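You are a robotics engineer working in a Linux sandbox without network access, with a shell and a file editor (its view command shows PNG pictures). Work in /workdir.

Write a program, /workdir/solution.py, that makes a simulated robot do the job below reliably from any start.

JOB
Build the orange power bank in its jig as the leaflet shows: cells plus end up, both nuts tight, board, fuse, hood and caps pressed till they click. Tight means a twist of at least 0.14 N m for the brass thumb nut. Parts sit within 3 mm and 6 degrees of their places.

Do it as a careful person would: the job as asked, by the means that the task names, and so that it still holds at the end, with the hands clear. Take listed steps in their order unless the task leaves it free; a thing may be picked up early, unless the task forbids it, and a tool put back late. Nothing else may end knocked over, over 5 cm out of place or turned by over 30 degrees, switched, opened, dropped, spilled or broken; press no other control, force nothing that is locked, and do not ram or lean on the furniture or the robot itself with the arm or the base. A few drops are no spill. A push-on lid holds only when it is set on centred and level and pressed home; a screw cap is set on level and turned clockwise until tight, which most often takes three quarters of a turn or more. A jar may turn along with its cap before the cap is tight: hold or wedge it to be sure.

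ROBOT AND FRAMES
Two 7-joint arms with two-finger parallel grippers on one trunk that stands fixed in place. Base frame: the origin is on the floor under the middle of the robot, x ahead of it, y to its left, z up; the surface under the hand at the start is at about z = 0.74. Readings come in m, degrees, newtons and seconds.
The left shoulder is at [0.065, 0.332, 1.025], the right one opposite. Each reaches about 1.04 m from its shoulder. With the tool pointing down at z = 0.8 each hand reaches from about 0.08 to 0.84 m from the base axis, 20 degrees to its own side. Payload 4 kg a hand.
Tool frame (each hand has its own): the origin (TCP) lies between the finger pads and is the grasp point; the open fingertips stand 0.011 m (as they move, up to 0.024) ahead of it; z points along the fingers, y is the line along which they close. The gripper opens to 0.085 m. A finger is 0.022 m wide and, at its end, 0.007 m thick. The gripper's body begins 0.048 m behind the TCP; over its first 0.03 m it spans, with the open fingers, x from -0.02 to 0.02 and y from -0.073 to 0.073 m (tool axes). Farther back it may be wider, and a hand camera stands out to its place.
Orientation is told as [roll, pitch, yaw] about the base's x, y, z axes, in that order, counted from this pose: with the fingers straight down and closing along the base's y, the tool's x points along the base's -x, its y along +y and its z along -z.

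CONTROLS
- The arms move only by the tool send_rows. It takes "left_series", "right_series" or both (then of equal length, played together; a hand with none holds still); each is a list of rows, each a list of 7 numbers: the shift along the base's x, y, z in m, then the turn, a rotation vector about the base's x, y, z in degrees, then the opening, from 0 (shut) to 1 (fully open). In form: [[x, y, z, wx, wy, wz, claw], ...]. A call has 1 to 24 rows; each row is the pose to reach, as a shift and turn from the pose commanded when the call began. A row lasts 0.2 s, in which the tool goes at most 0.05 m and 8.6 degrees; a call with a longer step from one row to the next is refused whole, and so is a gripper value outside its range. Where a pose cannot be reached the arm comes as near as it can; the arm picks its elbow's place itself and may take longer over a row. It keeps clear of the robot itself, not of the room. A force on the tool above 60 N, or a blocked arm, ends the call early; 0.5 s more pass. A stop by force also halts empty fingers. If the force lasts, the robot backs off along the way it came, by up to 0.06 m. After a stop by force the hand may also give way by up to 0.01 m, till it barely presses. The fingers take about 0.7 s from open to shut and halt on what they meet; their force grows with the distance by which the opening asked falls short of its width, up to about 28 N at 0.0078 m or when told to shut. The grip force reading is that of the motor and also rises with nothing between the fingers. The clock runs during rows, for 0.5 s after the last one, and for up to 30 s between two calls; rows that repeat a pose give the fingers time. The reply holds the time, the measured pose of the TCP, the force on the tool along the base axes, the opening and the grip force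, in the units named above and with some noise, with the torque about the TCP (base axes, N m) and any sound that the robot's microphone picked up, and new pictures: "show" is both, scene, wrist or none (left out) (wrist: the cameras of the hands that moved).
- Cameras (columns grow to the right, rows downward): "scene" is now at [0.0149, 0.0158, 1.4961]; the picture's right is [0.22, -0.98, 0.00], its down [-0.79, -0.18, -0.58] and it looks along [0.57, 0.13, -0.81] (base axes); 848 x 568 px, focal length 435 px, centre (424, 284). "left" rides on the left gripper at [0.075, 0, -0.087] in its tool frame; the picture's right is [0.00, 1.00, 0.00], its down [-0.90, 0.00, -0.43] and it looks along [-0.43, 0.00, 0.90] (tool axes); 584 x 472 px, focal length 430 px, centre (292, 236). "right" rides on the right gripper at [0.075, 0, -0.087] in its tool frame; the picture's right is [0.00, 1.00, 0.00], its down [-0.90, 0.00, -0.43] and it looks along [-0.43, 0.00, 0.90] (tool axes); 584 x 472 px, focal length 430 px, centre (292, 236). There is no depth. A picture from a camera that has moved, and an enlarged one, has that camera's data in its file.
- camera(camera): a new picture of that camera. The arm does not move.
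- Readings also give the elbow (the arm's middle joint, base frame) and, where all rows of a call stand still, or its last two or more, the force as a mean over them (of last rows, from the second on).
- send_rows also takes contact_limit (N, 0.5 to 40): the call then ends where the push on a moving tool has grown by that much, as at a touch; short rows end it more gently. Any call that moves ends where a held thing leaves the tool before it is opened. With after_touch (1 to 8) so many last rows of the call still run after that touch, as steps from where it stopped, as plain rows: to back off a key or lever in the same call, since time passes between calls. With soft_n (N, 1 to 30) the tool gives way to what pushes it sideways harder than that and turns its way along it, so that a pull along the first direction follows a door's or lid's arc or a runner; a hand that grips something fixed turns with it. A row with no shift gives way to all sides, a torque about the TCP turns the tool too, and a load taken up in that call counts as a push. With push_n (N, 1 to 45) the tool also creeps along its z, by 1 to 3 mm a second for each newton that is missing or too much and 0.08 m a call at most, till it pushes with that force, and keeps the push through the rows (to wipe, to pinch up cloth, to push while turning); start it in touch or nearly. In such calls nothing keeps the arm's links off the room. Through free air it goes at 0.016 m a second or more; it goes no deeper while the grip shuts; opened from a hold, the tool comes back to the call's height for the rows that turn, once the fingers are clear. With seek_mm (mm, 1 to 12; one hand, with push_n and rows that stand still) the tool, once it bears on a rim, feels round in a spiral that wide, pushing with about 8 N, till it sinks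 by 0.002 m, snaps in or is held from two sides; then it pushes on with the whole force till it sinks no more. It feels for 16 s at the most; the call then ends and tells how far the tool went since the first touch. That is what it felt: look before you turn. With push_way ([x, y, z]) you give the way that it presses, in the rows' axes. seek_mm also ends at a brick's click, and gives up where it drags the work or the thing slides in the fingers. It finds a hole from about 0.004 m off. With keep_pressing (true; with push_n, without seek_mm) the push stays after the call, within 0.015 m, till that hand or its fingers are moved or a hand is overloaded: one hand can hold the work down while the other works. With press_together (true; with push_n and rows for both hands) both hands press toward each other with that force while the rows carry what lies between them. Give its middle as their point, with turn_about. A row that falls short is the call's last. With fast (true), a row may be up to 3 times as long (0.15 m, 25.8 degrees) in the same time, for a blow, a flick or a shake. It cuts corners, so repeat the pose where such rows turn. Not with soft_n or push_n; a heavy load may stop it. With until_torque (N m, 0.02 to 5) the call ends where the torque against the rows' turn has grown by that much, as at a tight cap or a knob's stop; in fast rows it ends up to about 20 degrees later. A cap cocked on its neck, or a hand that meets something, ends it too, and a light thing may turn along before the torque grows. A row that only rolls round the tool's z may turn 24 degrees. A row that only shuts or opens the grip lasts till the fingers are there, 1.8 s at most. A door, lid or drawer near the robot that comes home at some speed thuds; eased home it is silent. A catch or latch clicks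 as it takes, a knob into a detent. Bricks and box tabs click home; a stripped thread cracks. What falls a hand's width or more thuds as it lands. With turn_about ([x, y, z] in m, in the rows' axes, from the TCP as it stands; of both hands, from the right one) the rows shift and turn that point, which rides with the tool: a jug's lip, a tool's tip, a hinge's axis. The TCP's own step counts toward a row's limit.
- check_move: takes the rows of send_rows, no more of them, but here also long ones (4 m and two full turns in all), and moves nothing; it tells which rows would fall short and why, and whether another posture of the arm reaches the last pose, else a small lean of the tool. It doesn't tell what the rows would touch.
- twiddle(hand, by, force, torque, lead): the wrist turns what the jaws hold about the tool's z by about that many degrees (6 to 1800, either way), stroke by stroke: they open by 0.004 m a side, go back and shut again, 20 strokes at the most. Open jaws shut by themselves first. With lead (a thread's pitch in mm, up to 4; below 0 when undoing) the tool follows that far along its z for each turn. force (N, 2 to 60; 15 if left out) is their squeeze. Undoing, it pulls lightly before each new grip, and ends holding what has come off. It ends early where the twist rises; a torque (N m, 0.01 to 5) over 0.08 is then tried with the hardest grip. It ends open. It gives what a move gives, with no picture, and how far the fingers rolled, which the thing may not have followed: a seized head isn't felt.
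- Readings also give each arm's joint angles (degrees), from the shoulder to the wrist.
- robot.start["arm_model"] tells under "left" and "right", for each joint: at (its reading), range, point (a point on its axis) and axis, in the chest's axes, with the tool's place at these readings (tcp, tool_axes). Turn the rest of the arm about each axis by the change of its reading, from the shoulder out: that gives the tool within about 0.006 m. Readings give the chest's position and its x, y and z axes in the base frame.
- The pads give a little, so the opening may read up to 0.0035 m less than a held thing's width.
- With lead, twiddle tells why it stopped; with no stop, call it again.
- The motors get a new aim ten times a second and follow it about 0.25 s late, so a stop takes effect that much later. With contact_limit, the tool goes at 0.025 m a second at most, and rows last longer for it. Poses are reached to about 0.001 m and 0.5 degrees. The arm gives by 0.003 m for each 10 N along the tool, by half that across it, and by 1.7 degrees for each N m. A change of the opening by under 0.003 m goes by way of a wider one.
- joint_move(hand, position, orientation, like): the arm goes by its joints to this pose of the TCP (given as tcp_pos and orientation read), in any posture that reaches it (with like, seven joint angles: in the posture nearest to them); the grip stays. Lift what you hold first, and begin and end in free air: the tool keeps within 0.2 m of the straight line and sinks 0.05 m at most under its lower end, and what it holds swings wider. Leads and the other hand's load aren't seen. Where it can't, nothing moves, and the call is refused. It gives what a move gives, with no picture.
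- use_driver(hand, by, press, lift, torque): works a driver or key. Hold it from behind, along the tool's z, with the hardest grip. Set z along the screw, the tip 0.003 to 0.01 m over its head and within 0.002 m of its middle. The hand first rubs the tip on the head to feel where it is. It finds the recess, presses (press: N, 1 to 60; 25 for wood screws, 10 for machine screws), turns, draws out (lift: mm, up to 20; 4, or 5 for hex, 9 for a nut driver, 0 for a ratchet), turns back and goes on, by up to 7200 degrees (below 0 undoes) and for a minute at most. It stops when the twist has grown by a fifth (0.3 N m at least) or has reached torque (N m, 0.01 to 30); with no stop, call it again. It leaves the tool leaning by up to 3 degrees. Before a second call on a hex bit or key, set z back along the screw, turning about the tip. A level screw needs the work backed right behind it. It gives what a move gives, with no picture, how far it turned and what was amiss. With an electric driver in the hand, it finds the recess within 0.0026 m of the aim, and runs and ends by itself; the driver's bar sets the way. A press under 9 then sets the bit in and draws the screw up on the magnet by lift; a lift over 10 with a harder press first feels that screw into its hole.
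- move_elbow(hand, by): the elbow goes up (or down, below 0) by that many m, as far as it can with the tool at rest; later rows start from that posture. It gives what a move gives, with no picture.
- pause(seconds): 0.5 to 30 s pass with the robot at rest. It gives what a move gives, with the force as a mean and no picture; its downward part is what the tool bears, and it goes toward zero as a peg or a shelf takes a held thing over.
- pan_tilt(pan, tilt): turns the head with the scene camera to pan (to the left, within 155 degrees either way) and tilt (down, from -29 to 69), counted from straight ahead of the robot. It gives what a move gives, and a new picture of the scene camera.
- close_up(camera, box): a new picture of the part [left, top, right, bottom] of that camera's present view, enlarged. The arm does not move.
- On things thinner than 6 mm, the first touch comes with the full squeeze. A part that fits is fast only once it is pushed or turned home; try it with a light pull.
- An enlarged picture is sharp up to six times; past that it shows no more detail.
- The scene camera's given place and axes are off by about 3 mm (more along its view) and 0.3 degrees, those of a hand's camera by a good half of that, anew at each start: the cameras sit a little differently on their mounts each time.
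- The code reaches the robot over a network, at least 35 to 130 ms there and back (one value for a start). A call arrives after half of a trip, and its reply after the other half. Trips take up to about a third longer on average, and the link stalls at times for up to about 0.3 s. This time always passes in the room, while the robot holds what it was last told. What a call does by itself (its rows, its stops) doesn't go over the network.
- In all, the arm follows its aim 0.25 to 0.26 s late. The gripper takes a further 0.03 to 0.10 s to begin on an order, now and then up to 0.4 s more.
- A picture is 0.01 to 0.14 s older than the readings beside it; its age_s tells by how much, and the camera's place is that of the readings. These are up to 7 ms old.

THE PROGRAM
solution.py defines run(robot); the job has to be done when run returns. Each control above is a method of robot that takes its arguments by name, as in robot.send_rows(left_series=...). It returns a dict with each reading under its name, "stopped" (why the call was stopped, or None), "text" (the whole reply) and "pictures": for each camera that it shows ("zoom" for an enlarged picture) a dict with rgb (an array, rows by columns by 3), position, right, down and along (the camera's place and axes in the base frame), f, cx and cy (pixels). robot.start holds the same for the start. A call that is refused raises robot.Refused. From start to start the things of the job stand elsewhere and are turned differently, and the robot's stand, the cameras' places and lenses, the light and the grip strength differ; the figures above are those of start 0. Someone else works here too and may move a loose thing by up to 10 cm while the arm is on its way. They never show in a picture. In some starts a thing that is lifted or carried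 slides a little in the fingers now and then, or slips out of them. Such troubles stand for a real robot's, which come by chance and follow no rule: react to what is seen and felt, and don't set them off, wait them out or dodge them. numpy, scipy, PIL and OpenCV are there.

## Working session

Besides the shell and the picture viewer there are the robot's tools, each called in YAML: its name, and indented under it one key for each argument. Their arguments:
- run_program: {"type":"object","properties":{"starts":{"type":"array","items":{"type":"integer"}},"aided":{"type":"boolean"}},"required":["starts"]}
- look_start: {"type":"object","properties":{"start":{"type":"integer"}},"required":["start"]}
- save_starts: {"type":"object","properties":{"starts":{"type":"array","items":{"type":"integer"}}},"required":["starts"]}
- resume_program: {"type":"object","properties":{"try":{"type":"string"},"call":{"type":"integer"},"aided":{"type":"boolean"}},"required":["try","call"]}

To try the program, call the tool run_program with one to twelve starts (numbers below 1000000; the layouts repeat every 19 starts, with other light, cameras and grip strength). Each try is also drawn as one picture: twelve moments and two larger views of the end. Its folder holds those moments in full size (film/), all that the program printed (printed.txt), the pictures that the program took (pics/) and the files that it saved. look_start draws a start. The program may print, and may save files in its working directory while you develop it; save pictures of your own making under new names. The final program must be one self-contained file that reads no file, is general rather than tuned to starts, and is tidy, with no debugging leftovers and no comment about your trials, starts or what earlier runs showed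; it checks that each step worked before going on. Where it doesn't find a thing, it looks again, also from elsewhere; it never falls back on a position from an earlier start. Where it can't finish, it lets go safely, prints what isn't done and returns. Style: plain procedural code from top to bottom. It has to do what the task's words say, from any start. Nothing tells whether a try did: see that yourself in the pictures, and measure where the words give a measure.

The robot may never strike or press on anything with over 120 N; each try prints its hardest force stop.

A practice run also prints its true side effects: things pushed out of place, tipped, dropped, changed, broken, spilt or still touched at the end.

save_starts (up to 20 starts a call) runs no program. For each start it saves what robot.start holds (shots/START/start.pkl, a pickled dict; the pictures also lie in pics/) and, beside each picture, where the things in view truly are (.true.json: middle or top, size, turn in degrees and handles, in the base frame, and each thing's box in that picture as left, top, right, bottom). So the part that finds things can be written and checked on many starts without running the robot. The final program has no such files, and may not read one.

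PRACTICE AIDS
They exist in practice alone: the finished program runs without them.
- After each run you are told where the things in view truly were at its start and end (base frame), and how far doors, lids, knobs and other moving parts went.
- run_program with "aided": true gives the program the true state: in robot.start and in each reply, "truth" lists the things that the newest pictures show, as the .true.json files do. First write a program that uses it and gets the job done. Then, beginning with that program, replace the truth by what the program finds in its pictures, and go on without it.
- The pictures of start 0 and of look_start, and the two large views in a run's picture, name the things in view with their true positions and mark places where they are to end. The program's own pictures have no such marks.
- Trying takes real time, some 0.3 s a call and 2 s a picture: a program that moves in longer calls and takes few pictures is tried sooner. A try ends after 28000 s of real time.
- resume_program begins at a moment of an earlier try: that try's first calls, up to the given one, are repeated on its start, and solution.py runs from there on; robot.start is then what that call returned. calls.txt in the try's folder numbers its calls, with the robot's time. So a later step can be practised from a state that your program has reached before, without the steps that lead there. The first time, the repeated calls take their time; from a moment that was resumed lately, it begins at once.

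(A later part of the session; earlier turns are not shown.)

```bash
cd /workdir; cat src/i_job.py
```

```text
from h_handle import *  #dev
# ---------------------------------------------------------------- fitting the parts

# The leaflet's steps: each part, and where in the jig its bottom is when the fingers let go of it.
# The first nut comes up twice, since the second one draws the plate further down.
STEPS = ([("cell", (*p, 28)) for p in POCKETS] + [("spacer", (0, 0, 62)), ("plate", (0, 0, 73))]
         + [("nut", (*p, 80)) for p in STUDS + STUDS[:1]] + [("board", (0, 0, 83)), ("fuse", (0, 11, 89.5)), ("hood", (0, 0, 42))]
         + [("black cap", (*p, 105.5)) for p in PORTS] + [("blue cap", (0, -8, 105.5))])
# How far above that height a part first meets something if it is off its place, and how far it sinks afterwards.
ENTRY = {"cell": 20, "spacer": 20.5, "plate": 9.5, "nut": 2.5, "board": 5.5, "fuse": 4.5, "hood": 60,
         "black cap": 4, "blue cap": 4}
SINKS = {"cell": 20, "nut": 5.4}
# The parts that click, and the spot on each where a finger may press.
CLICKS = {"board": (0, 11, 6.5), "fuse": (0, 0, 11.5), "hood": (0, 12, 63), "black cap": (0, 0, 7.4), "blue cap": (0, 0, 7.5)}
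STROKE = 42
TIGHT = 0.15
PROBES = [(0, 0), (1, 0), (-1, 0), (0, 0.9), (0, -0.9), (2, 0), (-2, 0), (1.2, 1), (-1.2, -1), (1.2, -1), (-1.2, 1)]


def clicked():
    """Tells whether one more click holds than those of the parts that are done."""
    return S["snaps"] - S["pops"] > sum(thing["fixed"] and thing["kind"] in CLICKS for thing in S["things"])


def push_home(kind, tool, start, insist):
    """Lowers the part from the start height. Returns whether it went home, and the height reached."""
    align("left", shifted(tool, start * UP), 0.45)
    if start > 30:
        feel("left", shifted(tool, 9 * UP), 5)
        feel("left", frame([*tool[:2, 3], tcp("left")[2, 3]], tool[:3, :3]), 5)
    for limit in (4, 11, 19) if kind in CLICKS else (4, 9):
        feel("left", shifted(tool, -UP * (0 if kind == "cell" else 2.5 + 0.3 * limit)), limit)
        height = (tcp("left") - tool)[2, 3]
        dev_print(f"  push {limit}", (tcp("left") - tool)[:3, 3], S["reply"]["left_force"], clicked())  #dev
        if clicked() if kind in CLICKS else height < min(ENTRY[kind] / 2, 2):
            return True, height
        if height > ENTRY[kind] - 0.7 and not insist:
            break
    return kind in CLICKS and height < 0.8, height


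def hover_over(seat, maps):
    """Brings the held part over its seat. Returns the pose that it is to take there."""
    held = S["held"]["left"]
    P, _ = fitting_pose(held, [seat @ spin for spin in symmetries(held["kind"])], maps)
    travel("left", shifted(P @ inv(held["offset"]), (ENTRY[held["kind"]] + 20) * UP))
    return P


def insert(seat):
    """Puts the held part on its seat, feeling round if it lands on a rim. Returns the opening to let go with."""
    held, maps = S["held"]["left"], obstacle_maps()
    kind, entry = held["kind"], ENTRY[held["kind"]]
    P = hover_over(seat, maps)
    for probes in (PROBES[:1], PROBES):
        if probes is PROBES or not measure_held("left"):
            show_to_right_hand()
            P = hover_over(seat, maps)
            measure_held("left")
        P, release = fitting_pose(held, [P], maps)
        tool, start = P @ inv(held["offset"]), entry + 3.5
        sideways = np.c_[np.cross(tool[:3, 1], UP), tool[:3, 1]]
        move("left", shifted(tool, (entry + 20) * UP), shifted(tool, (entry + 6) * UP))
        for i, probe in enumerate(probes):
            home, height = push_home(kind, shifted(tool, sideways @ probe), start, insist=probes is PROBES and i == 0)
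            if home:
                return release
            start = min(height + 2.5, entry + 6)
            move("left", shifted(tcp("left"), 2.5 * UP))
        move("left", shifted(tcp("left"), (entry + 20 - height) * UP))
    raise Mishap(f"the {kind} does not go onto its place")


def press(part):
    """Presses on a part with the shut fingers until it clicks."""
    tools = [part["T"] @ frame(CLICKS[part["kind"]]) @ spun(angle) @ frame([0, 0, fingertip(0)], DOWN) for angle in (0, 180)]
    tool = min(tools, key=lambda T: effort("left", T))
    travel("left", shifted(tool, 25 * UP), 0)
    align("left", shifted(tool, 12 * UP))
    for limit in (8, 16, 26):
        if not clicked():
            feel("left", shifted(tool, -UP * (2 + 0.3 * limit)), limit)
    move("left", shifted(tool, 25 * UP))


def stroke(nut, twist):
    """Turns the nut by a stroke that keeps the fingers off the pegs beside it. Tells whether it bore this twist."""
    def roll_to(T, **options):
        return move("left", tcp("left"), tcp("left") @ spun(turn_between(tcp("left"), T) @ tcp("left")[:3, 2]), **options)

    roll_to(nut_tool(nut, STROKE), grip=26)
    move("left", nut_tool(nut, STROKE))
    stopped = roll_to(nut_tool(nut, -STROKE), grip=0, until_torque=twist)
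    dev_print("  stroke", nut["strokes"], twist, f"{heading(-tcp('left')[:, 0]):.0f}", S["reply"]["left_ft_torque"], S["reply"]["left_force"], S["reply"]["left_grasp_force"], f"{opening('left'):.1f}", stopped) if stopped or nut["strokes"] % 6 == 0 or twist > 0.2 else 0  #dev
    if opening("left") < 16:
        forget(nut)
        move("left", grip=26)
        raise Mishap("the nut has left the stud")
    nut["strokes"] += 1
    return "torque" in (stopped or "")


def nut_tool(nut, angle):
    """The tool's pose on the nut, which sinks with every stroke."""
    height = SINKS["nut"] + max(1.4 - 0.23 * nut["strokes"], -1.5) + fingertip(19.6)
    return nut["T"] @ spun(180 + angle) @ frame([0, 0, height], DOWN)


def tighten(nut):
    """Runs the nut down until it bears more than the twist asked for, then twists it as hard as the fingers can."""
    swing_over("left", nut_tool(nut, -STROKE))
    move("left", shifted(nut_tool(nut, 0), 20 * UP), grip=26)
    align("left", shifted(nut_tool(nut, 0), 16 * UP))
    if not approach("left", nut_tool(nut, 0)):
        raise Mishap("the fingers do not get round the nut")
    tight = any(stroke(nut, TIGHT) for _ in range(max(38 - nut["strokes"], 4)))
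    stroke(nut, 1.5 * TIGHT)
    if not (tight and stroke(nut, TIGHT)):
        move("left", nut_tool(nut, 0), grip=26)
        tight = "rose to the torque" in note(S["robot"].twiddle(hand="left", by=30, force=28, torque=TIGHT))["text"]
    move("left", grip=26)
    move("left", shifted(tcp("left"), 30 * UP))
    if not tight:
        raise Mishap("the nut does not get tight")


def sits_right(kind, P):
    """Looks whether the part is at the pose where it is to end, and a cell with its plus end up."""
    shape = SHAPES[kind]
    X = apply(P, [0, 0, 64.5] if kind == "cell" else shape["middle"])
    pic = look_at("left", X, 210, shape["size"] + 20)
    T, share = fit(shape, P, [pic], (2.5, 1.5, 1, 0.7), (2, 2, 1, 3, 3, 3))
    dev_show("seated", kind, T, [pic], f"{share:.2f} {(apply(T @ inv(P), X) - X).round(1)} {turn_between(P, T).round(1)}")  #dev
    return share > 0.2 and norm(apply(T @ inv(P), X) - X) < 3.5 and (kind != "cell" or shows_plus(T, pic))


def put_on(kind, seat):
    fetch(kind, seat)
    dev_drop(kind, seat)  #dev
    let_go("left", insert(seat))
    part = dict(kind=kind, T=shifted(seat, -SINKS.get(kind, 0) * UP), score=1, fixed=kind == "nut")
    S["things"].append(part)
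    move("left", shifted(tcp("left"), 30 * UP))
    return part


def fit_part(kind, place):
    """Brings a part onto its place, makes it fast and checks that it is there. A small part
    that did not go home is a misfit: it goes back to the bench, where its pose is seen best."""
    seat = S["bench"] @ frame(place)
    home = shifted(seat, -SINKS.get(kind, 0) * UP)
    there = [t for t in S["things"] if t["kind"] == kind and (t["fixed"] or t.get("stuck")) and norm((t["T"] - home)[:3, 3]) < 5]
    part = there[0] if there else put_on(kind, seat)
    part.update(T=home, strokes=part.get("strokes", 0))
    if kind == "nut":
        tighten(part)
    on_top = [t for t in S["things"] if t["fixed"] and t["kind"] in ("hood", "black cap") and S["pops"]]
    for each in [part] + on_top if kind in CLICKS else ():
        if not clicked():
            press(each)
    if not (clicked() if kind in CLICKS and not there else sits_right(kind, home)):
        part.update(strokes=0, stuck=False, misfit=kind in SMALL)
        raise Mishap(f"the {kind} is not home")
    part["fixed"] = True


def attempt(step, *arguments):
    """Runs a step and tells whether it went through."""
    try:
        step(*arguments)
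        return True
    except (Mishap, S["robot"].Refused) as trouble:
        print(f"Trouble: {trouble}.")
        return False


def empty_hands():
    for hand in list(S["held"]):
        put_down(hand)


def start_up():
    swing("right", PARKED["right"])
    move("left", frame([330, 270, 1030], tcp("left")[:3, :3]))
    swing("left", PARKED["left"])
    find_jig()
    sweep()


def run(robot):
    robot = dev_start(robot)  #dev
    S.update({"robot": robot, "reply": robot.start, "grip": dict(left=OPEN, right=OPEN), "held": {}, "mount": {},
              "snaps": 0, "pops": 0, "things": [], "sweeps": 0, "mistaken": [], "places to check": [], "failed grips": []})
    steps = list(STEPS)
    if dev_resume(steps) or attempt(start_up):  #dev
#fin    if attempt(start_up):
        failures = 0
        while steps and failures < 8:
            dev_checkpoint(steps)  #dev
            if attempt(empty_hands) and attempt(fit_part, *steps[0]):
                steps, failures, S["failed grips"] = steps[1:], 0, []
            else:
                failures += 1
    for step, *arguments in ([empty_hands], [park, "right"], [park, "left"]) if S["things"] else ():
        attempt(step, *arguments)
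    print("Not done: " + ", ".join(kind for kind, _ in dict.fromkeys(steps)) + "." if steps else "The power bank is built.")
    dev_end()  #dev
```

```bash
cd /workdir; cat src/e_move.py src/h_handle.py
```

```text
from d_find import *  #dev
# ---------------------------------------------------------------- moving the arms

OPEN = 85
OTHER = {"left": "right", "right": "left"}
SHOULDER = {"left": np.array([60, 330, 1025]), "right": np.array([60, -330, 1025])}
PARKED = {"left": frame([270, 300, 1020], turn(170 * UP) @ DOWN), "right": frame([300, -420, 1020], turn(160 * UP) @ DOWN)}


class Mishap(Exception):
    """A step went wrong in a way that a new attempt may mend."""


class NoWay(Mishap):
    """The arm finds no way to a pose."""


def tcp(hand):
    R = Rotation.from_euler("xyz", S["reply"][hand + "_orientation"], degrees=True).as_matrix() @ DOWN
    return frame(1000 * np.array(S["reply"][hand + "_tcp_pos"]), R)


def opening(hand):
    return 1000 * S["reply"][hand + "_opening"]


def note(reply):
    """Keeps the readings, counts the clicks that take or come apart, and checks that nothing has left a hand."""
    S["reply"] = reply
    S["snaps"] += reply["text"].count("snap")
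    S["pops"] += reply["text"].count("pop")
    dev_note(reply)  #dev
    for hand, held in list(S["held"].items()):
        if opening(hand) < held["width"] - 4 or f"({hand} hand): the held thing left" in reply["text"]:
            del S["held"][hand]
            S["places to check"].append(tcp(hand)[:3, 3])
            raise Mishap(f"the {held['kind']} slipped out of the {hand} hand")
    return reply


def arm_shape(hand, T, swivel=0.0):
    """The upper arm's axes, the elbow's bend and the elbow's place for this tool pose. Without a swivel
    to the right, the elbow stands straight above the line from the shoulder to the wrist."""
    wrist = T[:3, 3] - 309.5 * T[:3, 2] - SHOULDER[hand]
    span = norm(wrist)
    bend = np.arccos(np.clip((span ** 2 - 420.8 ** 2 - 314.4 ** 2) / (2 * 420.8 * 314.4), -1, 1))
    lift = np.arccos(wrist[2] / span) - np.arctan2(314.4 * np.sin(bend), 420.8 + 314.4 * np.cos(bend))
    R = turn(swivel * wrist / span) @ turn(UP * heading(wrist)) @ turn([0, np.degrees(lift), 0])
    return R, np.degrees(bend), SHOULDER[hand] + 420.8 * R[:, 2]


def posture(hand, T, swivel=0.0):
    """The joint angles for this tool pose."""
    R, elbow, _ = arm_shape(hand, T, swivel)
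    M = (R @ turn([0, elbow, 0])).T @ T[:3, :3] * (-1, -1, 1)
    joints = []
    for axes, most in ((R, 100), (M, 125)):
        roll, bend = heading(axes[:, 2]), angle_between(axes[:, 2], UP)
        twist = heading([axes[0, 0] + axes[1, 1], axes[1, 0] - axes[0, 1]])
        if abs(roll) > most:
            roll, bend = roll - 180 * np.sign(roll), -bend
        joints += [roll, bend, (twist - roll + 180) % 360 - 180]
    side = 1 if hand == "left" else -1
    return np.insert(joints, 3, elbow) * (-side, 1, side, 1, side, 1, side)


def wall_gap(X):
    return apply(inv(S["bench"]), X)[0] - WALL


def swivel_for(hand, T):
    """How far the elbow has to swivel to keep off the wall at this tool pose."""
    return np.clip((150 - wall_gap(arm_shape(hand, T)[2])) / 4.5, 0, 22)


def strain(hand, T):
    """How awkward this pose is for the arm; infinite where it is out of reach or meets the other, parked hand."""
    q = posture(hand, T)
    crowded = (np.r_[250, 180] - norm((apply(T, [-309.5 * UP, 0 * UP]) - PARKED[OTHER[hand]][:3, 3])[:, :2])).max()
    excess = np.maximum([45 - q[3], q[3] - 120, abs(q[5]) - 92, 35 - q[5], (abs(q[6]) - 125) / 2, crowded / 3], 0) / 20
    change = np.abs(q - S["reply"][hand + "_joint angles"]).max()
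    return np.inf if excess.max() > 1 else (excess ** 2).sum() + change / 400


def give_up(hand, stopped):
    if "blocked" in stopped:
        note(S["robot"].move_elbow(hand=hand, by=0.1))
    raise Mishap(f"the {hand} arm was stopped: {stopped}")


def move(hand, *path, grip=None, step=44, **options):
    """Goes along straight lines through the poses. Returns why it was stopped, if it was."""
    S["grip"][hand] = S["grip"][hand] if grip is None else min(grip, OPEN)
    poses = [tcp(hand)]
    for T in path or poses[:]:
        A = poses[-1]
        shift, spin = T[:3, 3] - A[:3, 3], turn_between(A, T)
        only_rolls = norm(shift) < 0.01 and norm(np.cross(spin, A[:3, 2])) < 0.01
        n = int(max(norm(shift) / step, norm(spin) / (22 if only_rolls else 8.2))) + 1
        poses += [frame(A[:3, 3] + s * shift, turn(s * spin) @ A[:3, :3]) for s in np.arange(1, n + 1) / n]
    for first in range(0, len(poses) - 1, 16):
        A = poses[first]
        rows = [[*(T[:3, 3] - A[:3, 3]) / 1000, *turn_between(A, T), S["grip"][hand] / OPEN] for T in poses[first + 1:first + 17]]
        stopped = note(S["robot"].send_rows(**{hand + "_series": np.array(rows).tolist()}, **options))["stopped"]
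        if stopped and path and not options:
            give_up(hand, stopped)
        if stopped:
            return stopped
    return None


def align(hand, T, tolerance=0.5):
    for _ in range(4):
        if norm((tcp(hand) - T)[:3, 3] * (1, 1, 0.5)) < tolerance and norm(turn_between(tcp(hand), T)) < tolerance:
            break
        move(hand, T)


def part_way(hand, T, share):
    """A pose this far on the way to T, with the last joint turned in step."""
    A, roll = tcp(hand), S["reply"][hand + "_joint angles"][6]
    P = frame([*(A + share * (T - A))[:2, 3], max(A[2, 3], T[2, 3])], turn(share * turn_between(A, T)) @ A[:3, :3])
    roll += share * (posture(hand, T)[6] - roll)
    return min((P @ spun(angle) for angle in range(0, 360, 15)), key=lambda P: abs(posture(hand, P)[6] - roll))


def swing(hand, T, swivel=0.0):
    """Goes to the pose by the joints; where no way is found, it bends the arm and tries in several legs."""
    def joint_move(P):
        angles = Rotation.from_matrix(P[:3, :3] @ DOWN).as_euler("xyz", degrees=True).tolist()
        stopped = note(S["robot"].joint_move(hand=hand, position=(P[:3, 3] / 1000).tolist(), orientation=angles,
                                             like=posture(hand, P, swivel).tolist()))["stopped"]
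        if stopped:
            give_up(hand, stopped)

    for legs, extra_height in ((1, 0), (3, 0), (2, 50), (7, 0)):
        with suppress(S["robot"].Refused):
            for remaining in range(legs, 1, -1):
                joint_move(shifted(part_way(hand, T, 1 / remaining), extra_height * UP))
            return joint_move(T)
        if S["reply"][hand + "_joint angles"][3] < 45:
            move(hand, shifted(tcp(hand), unit((SHOULDER[hand] - tcp(hand)[:3, 3]) * (1, 1, 0)) * 100))
        dev_print("  swing refused", hand, legs, S["reply"][hand + "_joint angles"], posture(hand, T), tcp(hand)[:3, 3], T[:3, 3])  #dev
    raise NoWay(f"the {hand} arm finds no way")


def aloft(hand, T, clearance):
    """The pose, raised until the hand and its load clear all that stands on the bench."""
    held = S["held"].get(hand)
    load = [apply(held["offset"], SHAPES[held["kind"]]["corners"])] if held else []
    lowest = apply(on_bench(T), np.vstack([*gripper(20, OPEN), *load]))[:, 2].min()
    highest = max(corners_of(thing)[:, 2].max() for thing in S["things"])
    return shifted(T, UP * max(0, highest + clearance - lowest))


def roomy(T):
    """The nearest pose in which the hand can turn any way without meeting the wall or the leaflet."""
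    x, y, z = on_bench(T)[:3, 3]
    return frame(apply(S["bench"], [max(x, WALL + 135), min(y, 170), z]), T[:3, :3])


def swing_over(hand, T, grip=None):
    """Goes by the joints, through free air, to a pose above T."""
    start, end = aloft(hand, tcp(hand), 70), aloft(hand, T, 70)
    if np.abs(roomy(start) - tcp(hand)).max() > 5:
        move(hand, start, roomy(start), grip=grip)
    swing(hand, roomy(end), swivel_for(hand, T))
    if np.abs(roomy(end) - end).max() > 5:
        move(hand, end, grip=grip)


def travel(hand, T, grip=None):
    """Goes up, across and down to the pose. A clockwise turn by rows swings the elbow toward the wall,
    so a turn that is large or leaves the elbow too little room is made by the joints."""
    A, q = tcp(hand), S["reply"][hand + "_joint angles"]
    change, spin = np.abs(posture(hand, aloft(hand, T, 20), swivel_for(hand, T)) - q), turn_between(A, T)
    elbow = 1000 * np.array(S["reply"][hand + "_elbow"]) + arm_shape(hand, T)[2] - arm_shape(hand, A)[2]
    if (grip or 0) > S["grip"][hand] and aloft(hand, A, 0)[2, 3] > A[2, 3] + 20:
        move(hand, A := aloft(hand, A, 0))
    if change[2] < 15 and change[6] < 90 and norm(spin) < 32 and wall_gap(elbow) + 2 * min(spin[2], 0) > 125:
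        move(hand, aloft(hand, A, 20), aloft(hand, T, 20), grip=grip)
    else:
        swing_over(hand, T, grip)
    if np.abs(tcp(hand) - T).max() > 3 or grip not in (None, S["grip"][hand]):
        move(hand, T, grip=grip)


def park(hand):
    if norm((tcp(hand) - PARKED[hand])[:3, 3]) > 60:
        travel(hand, PARKED[hand])


# ---------------------------------------------------------------- looking

def picture(shot, T):
    log = cv2.GaussianBlur(np.log(shot["rgb"] + np.float32(12)), (0, 0), 0.8)
    return dict(log=log, T=T, f=shot["f"], centre=np.array([shot["cx"], shot["cy"]]), covered=np.zeros(log.shape[:2], bool))


def look(hand, X=None, size=None):
    """A picture from the hand's camera, enlarged on a patch of this size round the point X."""
    note(S["robot"].pause(seconds=0.5))
    T = tcp(hand) @ S["mount"][hand]
    if size is None:
        shot = S["robot"].camera(camera=hand)["pictures"][hand]
    else:
        lens = S["robot"].start["pictures"][hand]
        whole, d = np.array(lens["rgb"].shape[1::-1]), apply(inv(T), X)
        half = whole / 2 * np.clip(lens["f"] * size / norm(d) / whole[1], 1 / 6, 0.99)
        at = np.clip(d[:2] / d[2] * lens["f"] + [lens["cx"], lens["cy"]], half, whole - half)
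        shot = S["robot"].close_up(camera=hand, box=[*(at - half).tolist(), *(at + half).tolist()])["pictures"]["zoom"]
    pic = picture(shot, T)
    pic["covered"] = finger_mask(pic, tcp(hand), opening(hand))
    dev_pic(hand, shot, pic)  #dev
    return pic


def look_at(hand, X, distance, size=None, earlier=(), thing=None, twist=None, facing=None):
    """Takes the camera to where it sees X well: from another side than in the earlier pictures,
    with about this twist of the hand, or from about the direction in which a face at X is facing."""
    heights, hand_points, options = relief(thing), np.vstack(gripper(OPEN, OPEN)), []
    sight, walls = widened(heights, 5) if thing else heights * 0, np.maximum(widened(heights, 20), 55)
    for slant, azimuth in product((20, 32, 44), range(0, 360, 30)):
        R = turn(azimuth * UP) @ turn([0, slant, 0])
        eye = X + distance * R[:, 2]
        sameness = sum(max(0, 1 - angle_between(R[:, 2], pic["T"][:3, 3] - X) / 38) for pic in earlier)
        cost = (slant - 20) / 20 + 6 * sameness + 8 * sight_blocked(sight, X, eye)
        cost += 0 if facing is None else angle_between(R[:, 2], facing) / 5
        for roll in range(0, 360, 30):
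            T = frame(eye, R @ turn(roll * UP) @ DOWN) @ inv(MOUNT)
            off_twist = 0 if twist is None else abs((heading(-T[:, 0]) - twist + 180) % 360 - 180) / 20
            options.append((cost + off_twist + (angle_between(T[:3, 2], -UP) / 60) ** 2 + 2 * strain(hand, T), T))
    views = (T for cost, T in sorted(options, key=lambda option: option[0])
             if cost + strain(hand, roomy(aloft(hand, T, 70))) < np.inf and gap(walls, apply(on_bench(T), hand_points)) > 15)
    park(OTHER[hand])
    for T in islice(views, 0, 16, 4):
        with suppress(NoWay):
            travel(hand, T, OPEN)
            return look(hand, X, size)
    raise Mishap(f"the {hand} camera finds no view of the place")
from g_survey import *  #dev
# ---------------------------------------------------------------- picking up, handing over, putting down

def feel(hand, T, limit):
    """Goes slowly to the pose. Returns how far from it a touch stopped the hand."""
    return norm((tcp(hand) - T)[:3, 3]) if move(hand, T, step=2.5, contact_limit=limit) else 0.0


def approach(hand, T):
    """Feels its way to the pose, correcting its aim shortly before. Tells whether it got there."""
    way = unit((tcp(hand) - T)[:3, 3])
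    short = np.inf if feel(hand, shifted(T, 4 * way), 5) else feel(hand, T, 5)
    if short == 0:
        align(hand, T, 0.7)
    return short < 2.5


def backed_off(T, by):
    return T @ frame([0, 0, -by])


def close_on(hand, kind, T, grip):
    """Shuts the fingers on the part at T and tells whether they hold it."""
    move(hand, grip=0)
    if not -3.8 < opening(hand) - grip["width"] < 2.5:
        move(hand, grip=grip["opening"])
        return False
    G = grip["tool"]
    error = (inv(G) @ inv(T) @ tcp(hand))[:3, 3] * (1, 0, 1)
    S["held"][hand] = dict(kind=kind, offset=inv(G @ frame(error)), width=grip["width"], lay=T)
    return True


def let_go(hand, width):
    held = S["held"].pop(hand)
    move(hand, grip=width)
    return held


def pick(hand, thing, grip):
    kind, shape = thing["kind"], SHAPES[thing["kind"]]
    planned = thing["T"] @ grip["tool"]
    S["failed grips"].append(planned)
    thing["tries"] = thing.get("tries", 0) + 1
    dev_print("pick", hand, kind, f"cost {grip['cost']:.1f} lean {angle_between(planned[:3, 2], -UP):.0f} open {grip['opening']:.0f}")  #dev
    park(OTHER[hand])
    travel(hand, shifted(backed_off(planned, 55), 20 * UP), grip["opening"] + 25)
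    pic = look(hand, middle_of(thing), shape["size"] + 30)
    pics = thing["pics"] + [pic]
    T = levelled(kind, fit(shape, thing["T"], pics, (2, 1.5, 1, 0.7), (1, 1, 1, 2, 2, 2))[0], pics)
    share = fit(shape, T, [pic], [1.2], STILL)[1]
    dev_show("hover", kind, T, [pic], f"{share:.2f}")  #dev
    if share < 0.18:
        raise Mishap(f"the {kind} is no longer where it was")
    tool = T @ grip["tool"]
    upward = unit(UP - tool[:3, 1] * tool[2, 1])
    lowest = apply(tool, gripper(grip["width"], grip["opening"])[0])[:, 2].min()
    above = shifted(tool, upward * (apply(T, shape["corners"])[:, 2].max() + 8 - lowest))
    move(hand, shifted(above, 15 * UP), above, grip=grip["opening"])
    align(hand, above, 0.7)
    if not (approach(hand, tool) and close_on(hand, kind, T, grip)):
        dev_print("  short", (tcp(hand) - tool)[:3, 3], opening(hand))  #dev
        move(hand, above)
        S["places to check"].append(middle_of(thing))
        raise Mishap(f"the fingers did not get hold of the {kind}")
    dev_print("  got", (tcp(hand) - tool)[:3, 3], f"{opening(hand):.1f}")  #dev
    forget(thing)
    if feel(hand, shifted(tcp(hand), 20 * UP), 14) > 5:
        let_go(hand, grip["opening"])
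        S["things"].append({**thing, "stuck": True})
        move(hand, above)
        raise Mishap(f"the {kind} does not come free")
    S["failed grips"].pop()


def measure_held(hand, other_hand=None):
    """Finds how the part sits between the fingers: it may have slid or turned on the pads. One camera
    can't tell a slide along the fingers from one across them. Tells whether the result can be trusted."""
    held = S["held"][hand]
    shape = SHAPES[held["kind"]]
    X = apply(tcp(hand) @ held["offset"], shape["middle"])
    pics = [look(each, X, shape["size"] + (35 if other_hand else 20)) for each in (hand, other_hand) if each]
    tool, pads = tcp(hand), frame([0, 0, fingertip(held["width"]) - 4])
    guess = tool @ held["offset"]
    starts = [tool @ pads @ frame([x, 0, z], turn([0, angle, 0])) @ inv(pads) @ held["offset"]
              for x, z, angle in product((0, -4, 4), (0, 5, 10) if other_hand else [0], (0, -13, 13))]
    spread = (3, 0.3, 4 if other_hand else 0.6, 0.7, 4 if held["kind"] == "nut" else 8, 0.7)
    fits = [fit(shape, T, pics, (3, 2, 1.5, 1, 0.7, 0.5), spread, guess, tool[:3, :3]) for T in starts]
    T, share = fits[np.argmax([share + 0.03 * (i == 0) for i, (_, share) in enumerate(fits)])]
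    dev_show("held", held["kind"], T, pics, f"{share:.2f} " + str((apply(inv(tool) @ T, shape["middle"]) - apply(held["offset"], shape["middle"])).round(1)) + str((turn_between(guess, T) @ tool[:3, :3]).round(1)))  #dev
    slight = norm(apply(T, shape["middle"]) - X) < 1.8 and norm(turn_between(guess, T)) < 8
    trusted = share > 0.2 if other_hand else share > 0.3 and slight
    if trusted:
        held["offset"] = inv(tool) @ T
    return trusted


def show_to_right_hand():
    """Holds the left hand's part up, so that both cameras can measure how it sits."""
    held = S["held"]["left"]
    shape = SHAPES[held["kind"]]
    travel("left", frame([450, 70, S["bench"][2, 3] + 250], turn(-90 * UP) @ DOWN))
    X = apply(tcp("left") @ held["offset"], shape["middle"])
    sides = [turn(azimuth * UP) @ turn([0, slant, 0]) for azimuth in (-120, -105, -90) for slant in (70, 80)]
    views = [frame(X + (210 + shape["size"] / 2) * R[:, 2], R @ turn(roll * UP) @ DOWN) @ inv(MOUNT) for R in sides for roll in (0, 180)]
    travel("right", min(views, key=lambda T: strain("right", T)), OPEN)
    trusted = measure_held("left", "right")
    park("right")
    if not trusted:
        raise Mishap(f"the {held['kind']} is not seen where it should be in the fingers")


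def hand_over(plan, seat):
    """The right hand holds the part up, and the left hand takes it by its top."""
    held, take = S["held"]["right"], plan["take"]
    travel("right", plan["meeting"] @ inv(held["offset"]))
    try:
        travel("left", backed_off(tcp("right") @ held["offset"] @ take["tool"], 75), take["width"] + 25)
        if not measure_held("right", "left"):
            raise Mishap(f"the {held['kind']} is not seen where it should be in the fingers")
        tool = tcp("right") @ held["offset"] @ take["tool"]
        move("left", backed_off(tool, 25), grip=take["width"] + 10)
        align("left", backed_off(tool, 25))
        if not (approach("left", tool) and close_on("left", held["kind"], tcp("right") @ held["offset"], take)):
            raise Mishap(f"the left hand could not take the {held['kind']}")
        S["held"]["left"]["lay"] = seat
        let_go("right", held["width"] + 12)
    finally:
        for hand in sorted(OTHER, key=lambda hand: hand in S["held"]):
            move(hand, backed_off(tcp(hand), 60))
    park("right")


def put_down(hand):
    """Sets what the hand holds on a clear place of the bench."""
    held = S["held"][hand]
    kind, G, spot = held["kind"], inv(held["offset"]), free_spot(held["kind"])
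    poses = [S["bench"] @ resting(kind, turn(yaw * UP) @ held["lay"][:3, :3], *spot) for yaw in range(0, 360, 30)]
    P = min(poses, key=lambda P: effort(hand, P @ G))
    park(OTHER[hand])
    travel(hand, shifted(P @ G, 25 * UP))
    feel(hand, shifted(P @ G, -6 * UP), 3)
    let_go(hand, held["width"] + 16)
    S["things"].append(dict(kind=kind, T=P, score=1, fixed=False))
    move(hand, shifted(tcp(hand), 50 * UP))


def move_aside(thing):
    """Carries a thing to a clear place with the hand that gets at it best; False if neither does."""
    kind, maps = thing["kind"], obstacle_maps(thing)
    pinches = PINCHES[kind] + TUMBLED_PINCHES.get(kind, []) * int(tilt(thing["T"]) > 45)
    options = [(grip, hand) for hand in OTHER for grip in grips(hand, kind, pinches, [thing["T"]], maps)
               + (rough_grips(hand, thing, maps) if kind in SMALL + ROUND else [])]
    if options:
        grip, hand = min(options, key=lambda option: option[0]["cost"])
        pick(hand, thing, grip)
        S["failed grips"].append(thing["T"] @ grip["tool"])
        put_down(hand)
    return bool(options)


def drag_clear(thing):
    """Draws a thing out of a tight place by pressing on its top; False if there is no way."""
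    plan = plan_drag(thing)
    if plan:
        hand, T, shift = plan
        dev_print("drag", hand, thing["kind"], shift @ S["bench"][:3, :3], f"lean {angle_between(T[:3, 2], -UP):.0f}")  #dev
        S["failed grips"].append(T)
        park(OTHER[hand])
        travel(hand, shifted(T, 25 * UP), 0)
        align(hand, shifted(T, 15 * UP))
        feel(hand, shifted(T, -UP * np.clip(corners_of(thing)[:, 2].max() - 6, 2, 20)), 3)
        pressing = shifted(tcp(hand), -3 * UP)
        dev_print("  touch", (tcp(hand) - T)[:3, 3], S["reply"][hand + "_force"])  #dev
        move(hand, pressing, shifted(pressing, shift), step=5, contact_limit=20)
        dev_print("  dragged", (tcp(hand) - shifted(T, shift))[:3, 3], S["reply"][hand + "_force"])  #dev
        move(hand, shifted(tcp(hand), 40 * UP))
        forget(thing)
        S["places to check"].append(middle_of(thing) + 0.7 * shift)
    return bool(plan)


def fetch(kind, seat):
    """Brings a part of this kind into the left hand, gripped so that it can be fitted."""
    for _ in range(6):
        thing = locate(kind)
        riders = [other for other in loose() if kind not in SMALL and lies_on(other, thing)]
        if riders and (not inspect(riders[0]) or not lies_on(riders[0], thing) or move_aside(riders[0])):
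            continue
        if thing.get("misfit") and move_aside(thing):
            continue
        maps = obstacle_maps(thing)
        direct = grips("left", kind, PINCHES[kind], [thing["T"], shifted(seat, -0.5 * UP)], maps)
        cost = direct[0]["cost"] if direct else np.inf
        plan = plan_handover(thing, seat, maps) if cost > 5 else None
        dev_print("plan", kind, f"direct {cost:.1f}", plan and f"handover {plan['cost']:.1f}")  #dev
        if plan and (plan["cost"] < cost + 1 or cost > 7):
            pick("right", thing, plan["give"])
            return hand_over(plan, seat)
        if cost < 7:
            return pick("left", thing, direct[0])
        if not (move_aside(thing) or drag_clear(thing)):
            others = [other for other in loose() if other is not thing]
            nearest = min(others, key=lambda other: cdist(corners_of(other), corners_of(thing)).min(), default=None)
            if nearest is None or cdist(corners_of(nearest), corners_of(thing)).min() > 60:
                raise Mishap(f"there is no room to grip the {kind}")
            if inspect(nearest):
                move_aside(nearest)
    raise Mishap(f"the {kind} could not be gripped for fitting")
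```

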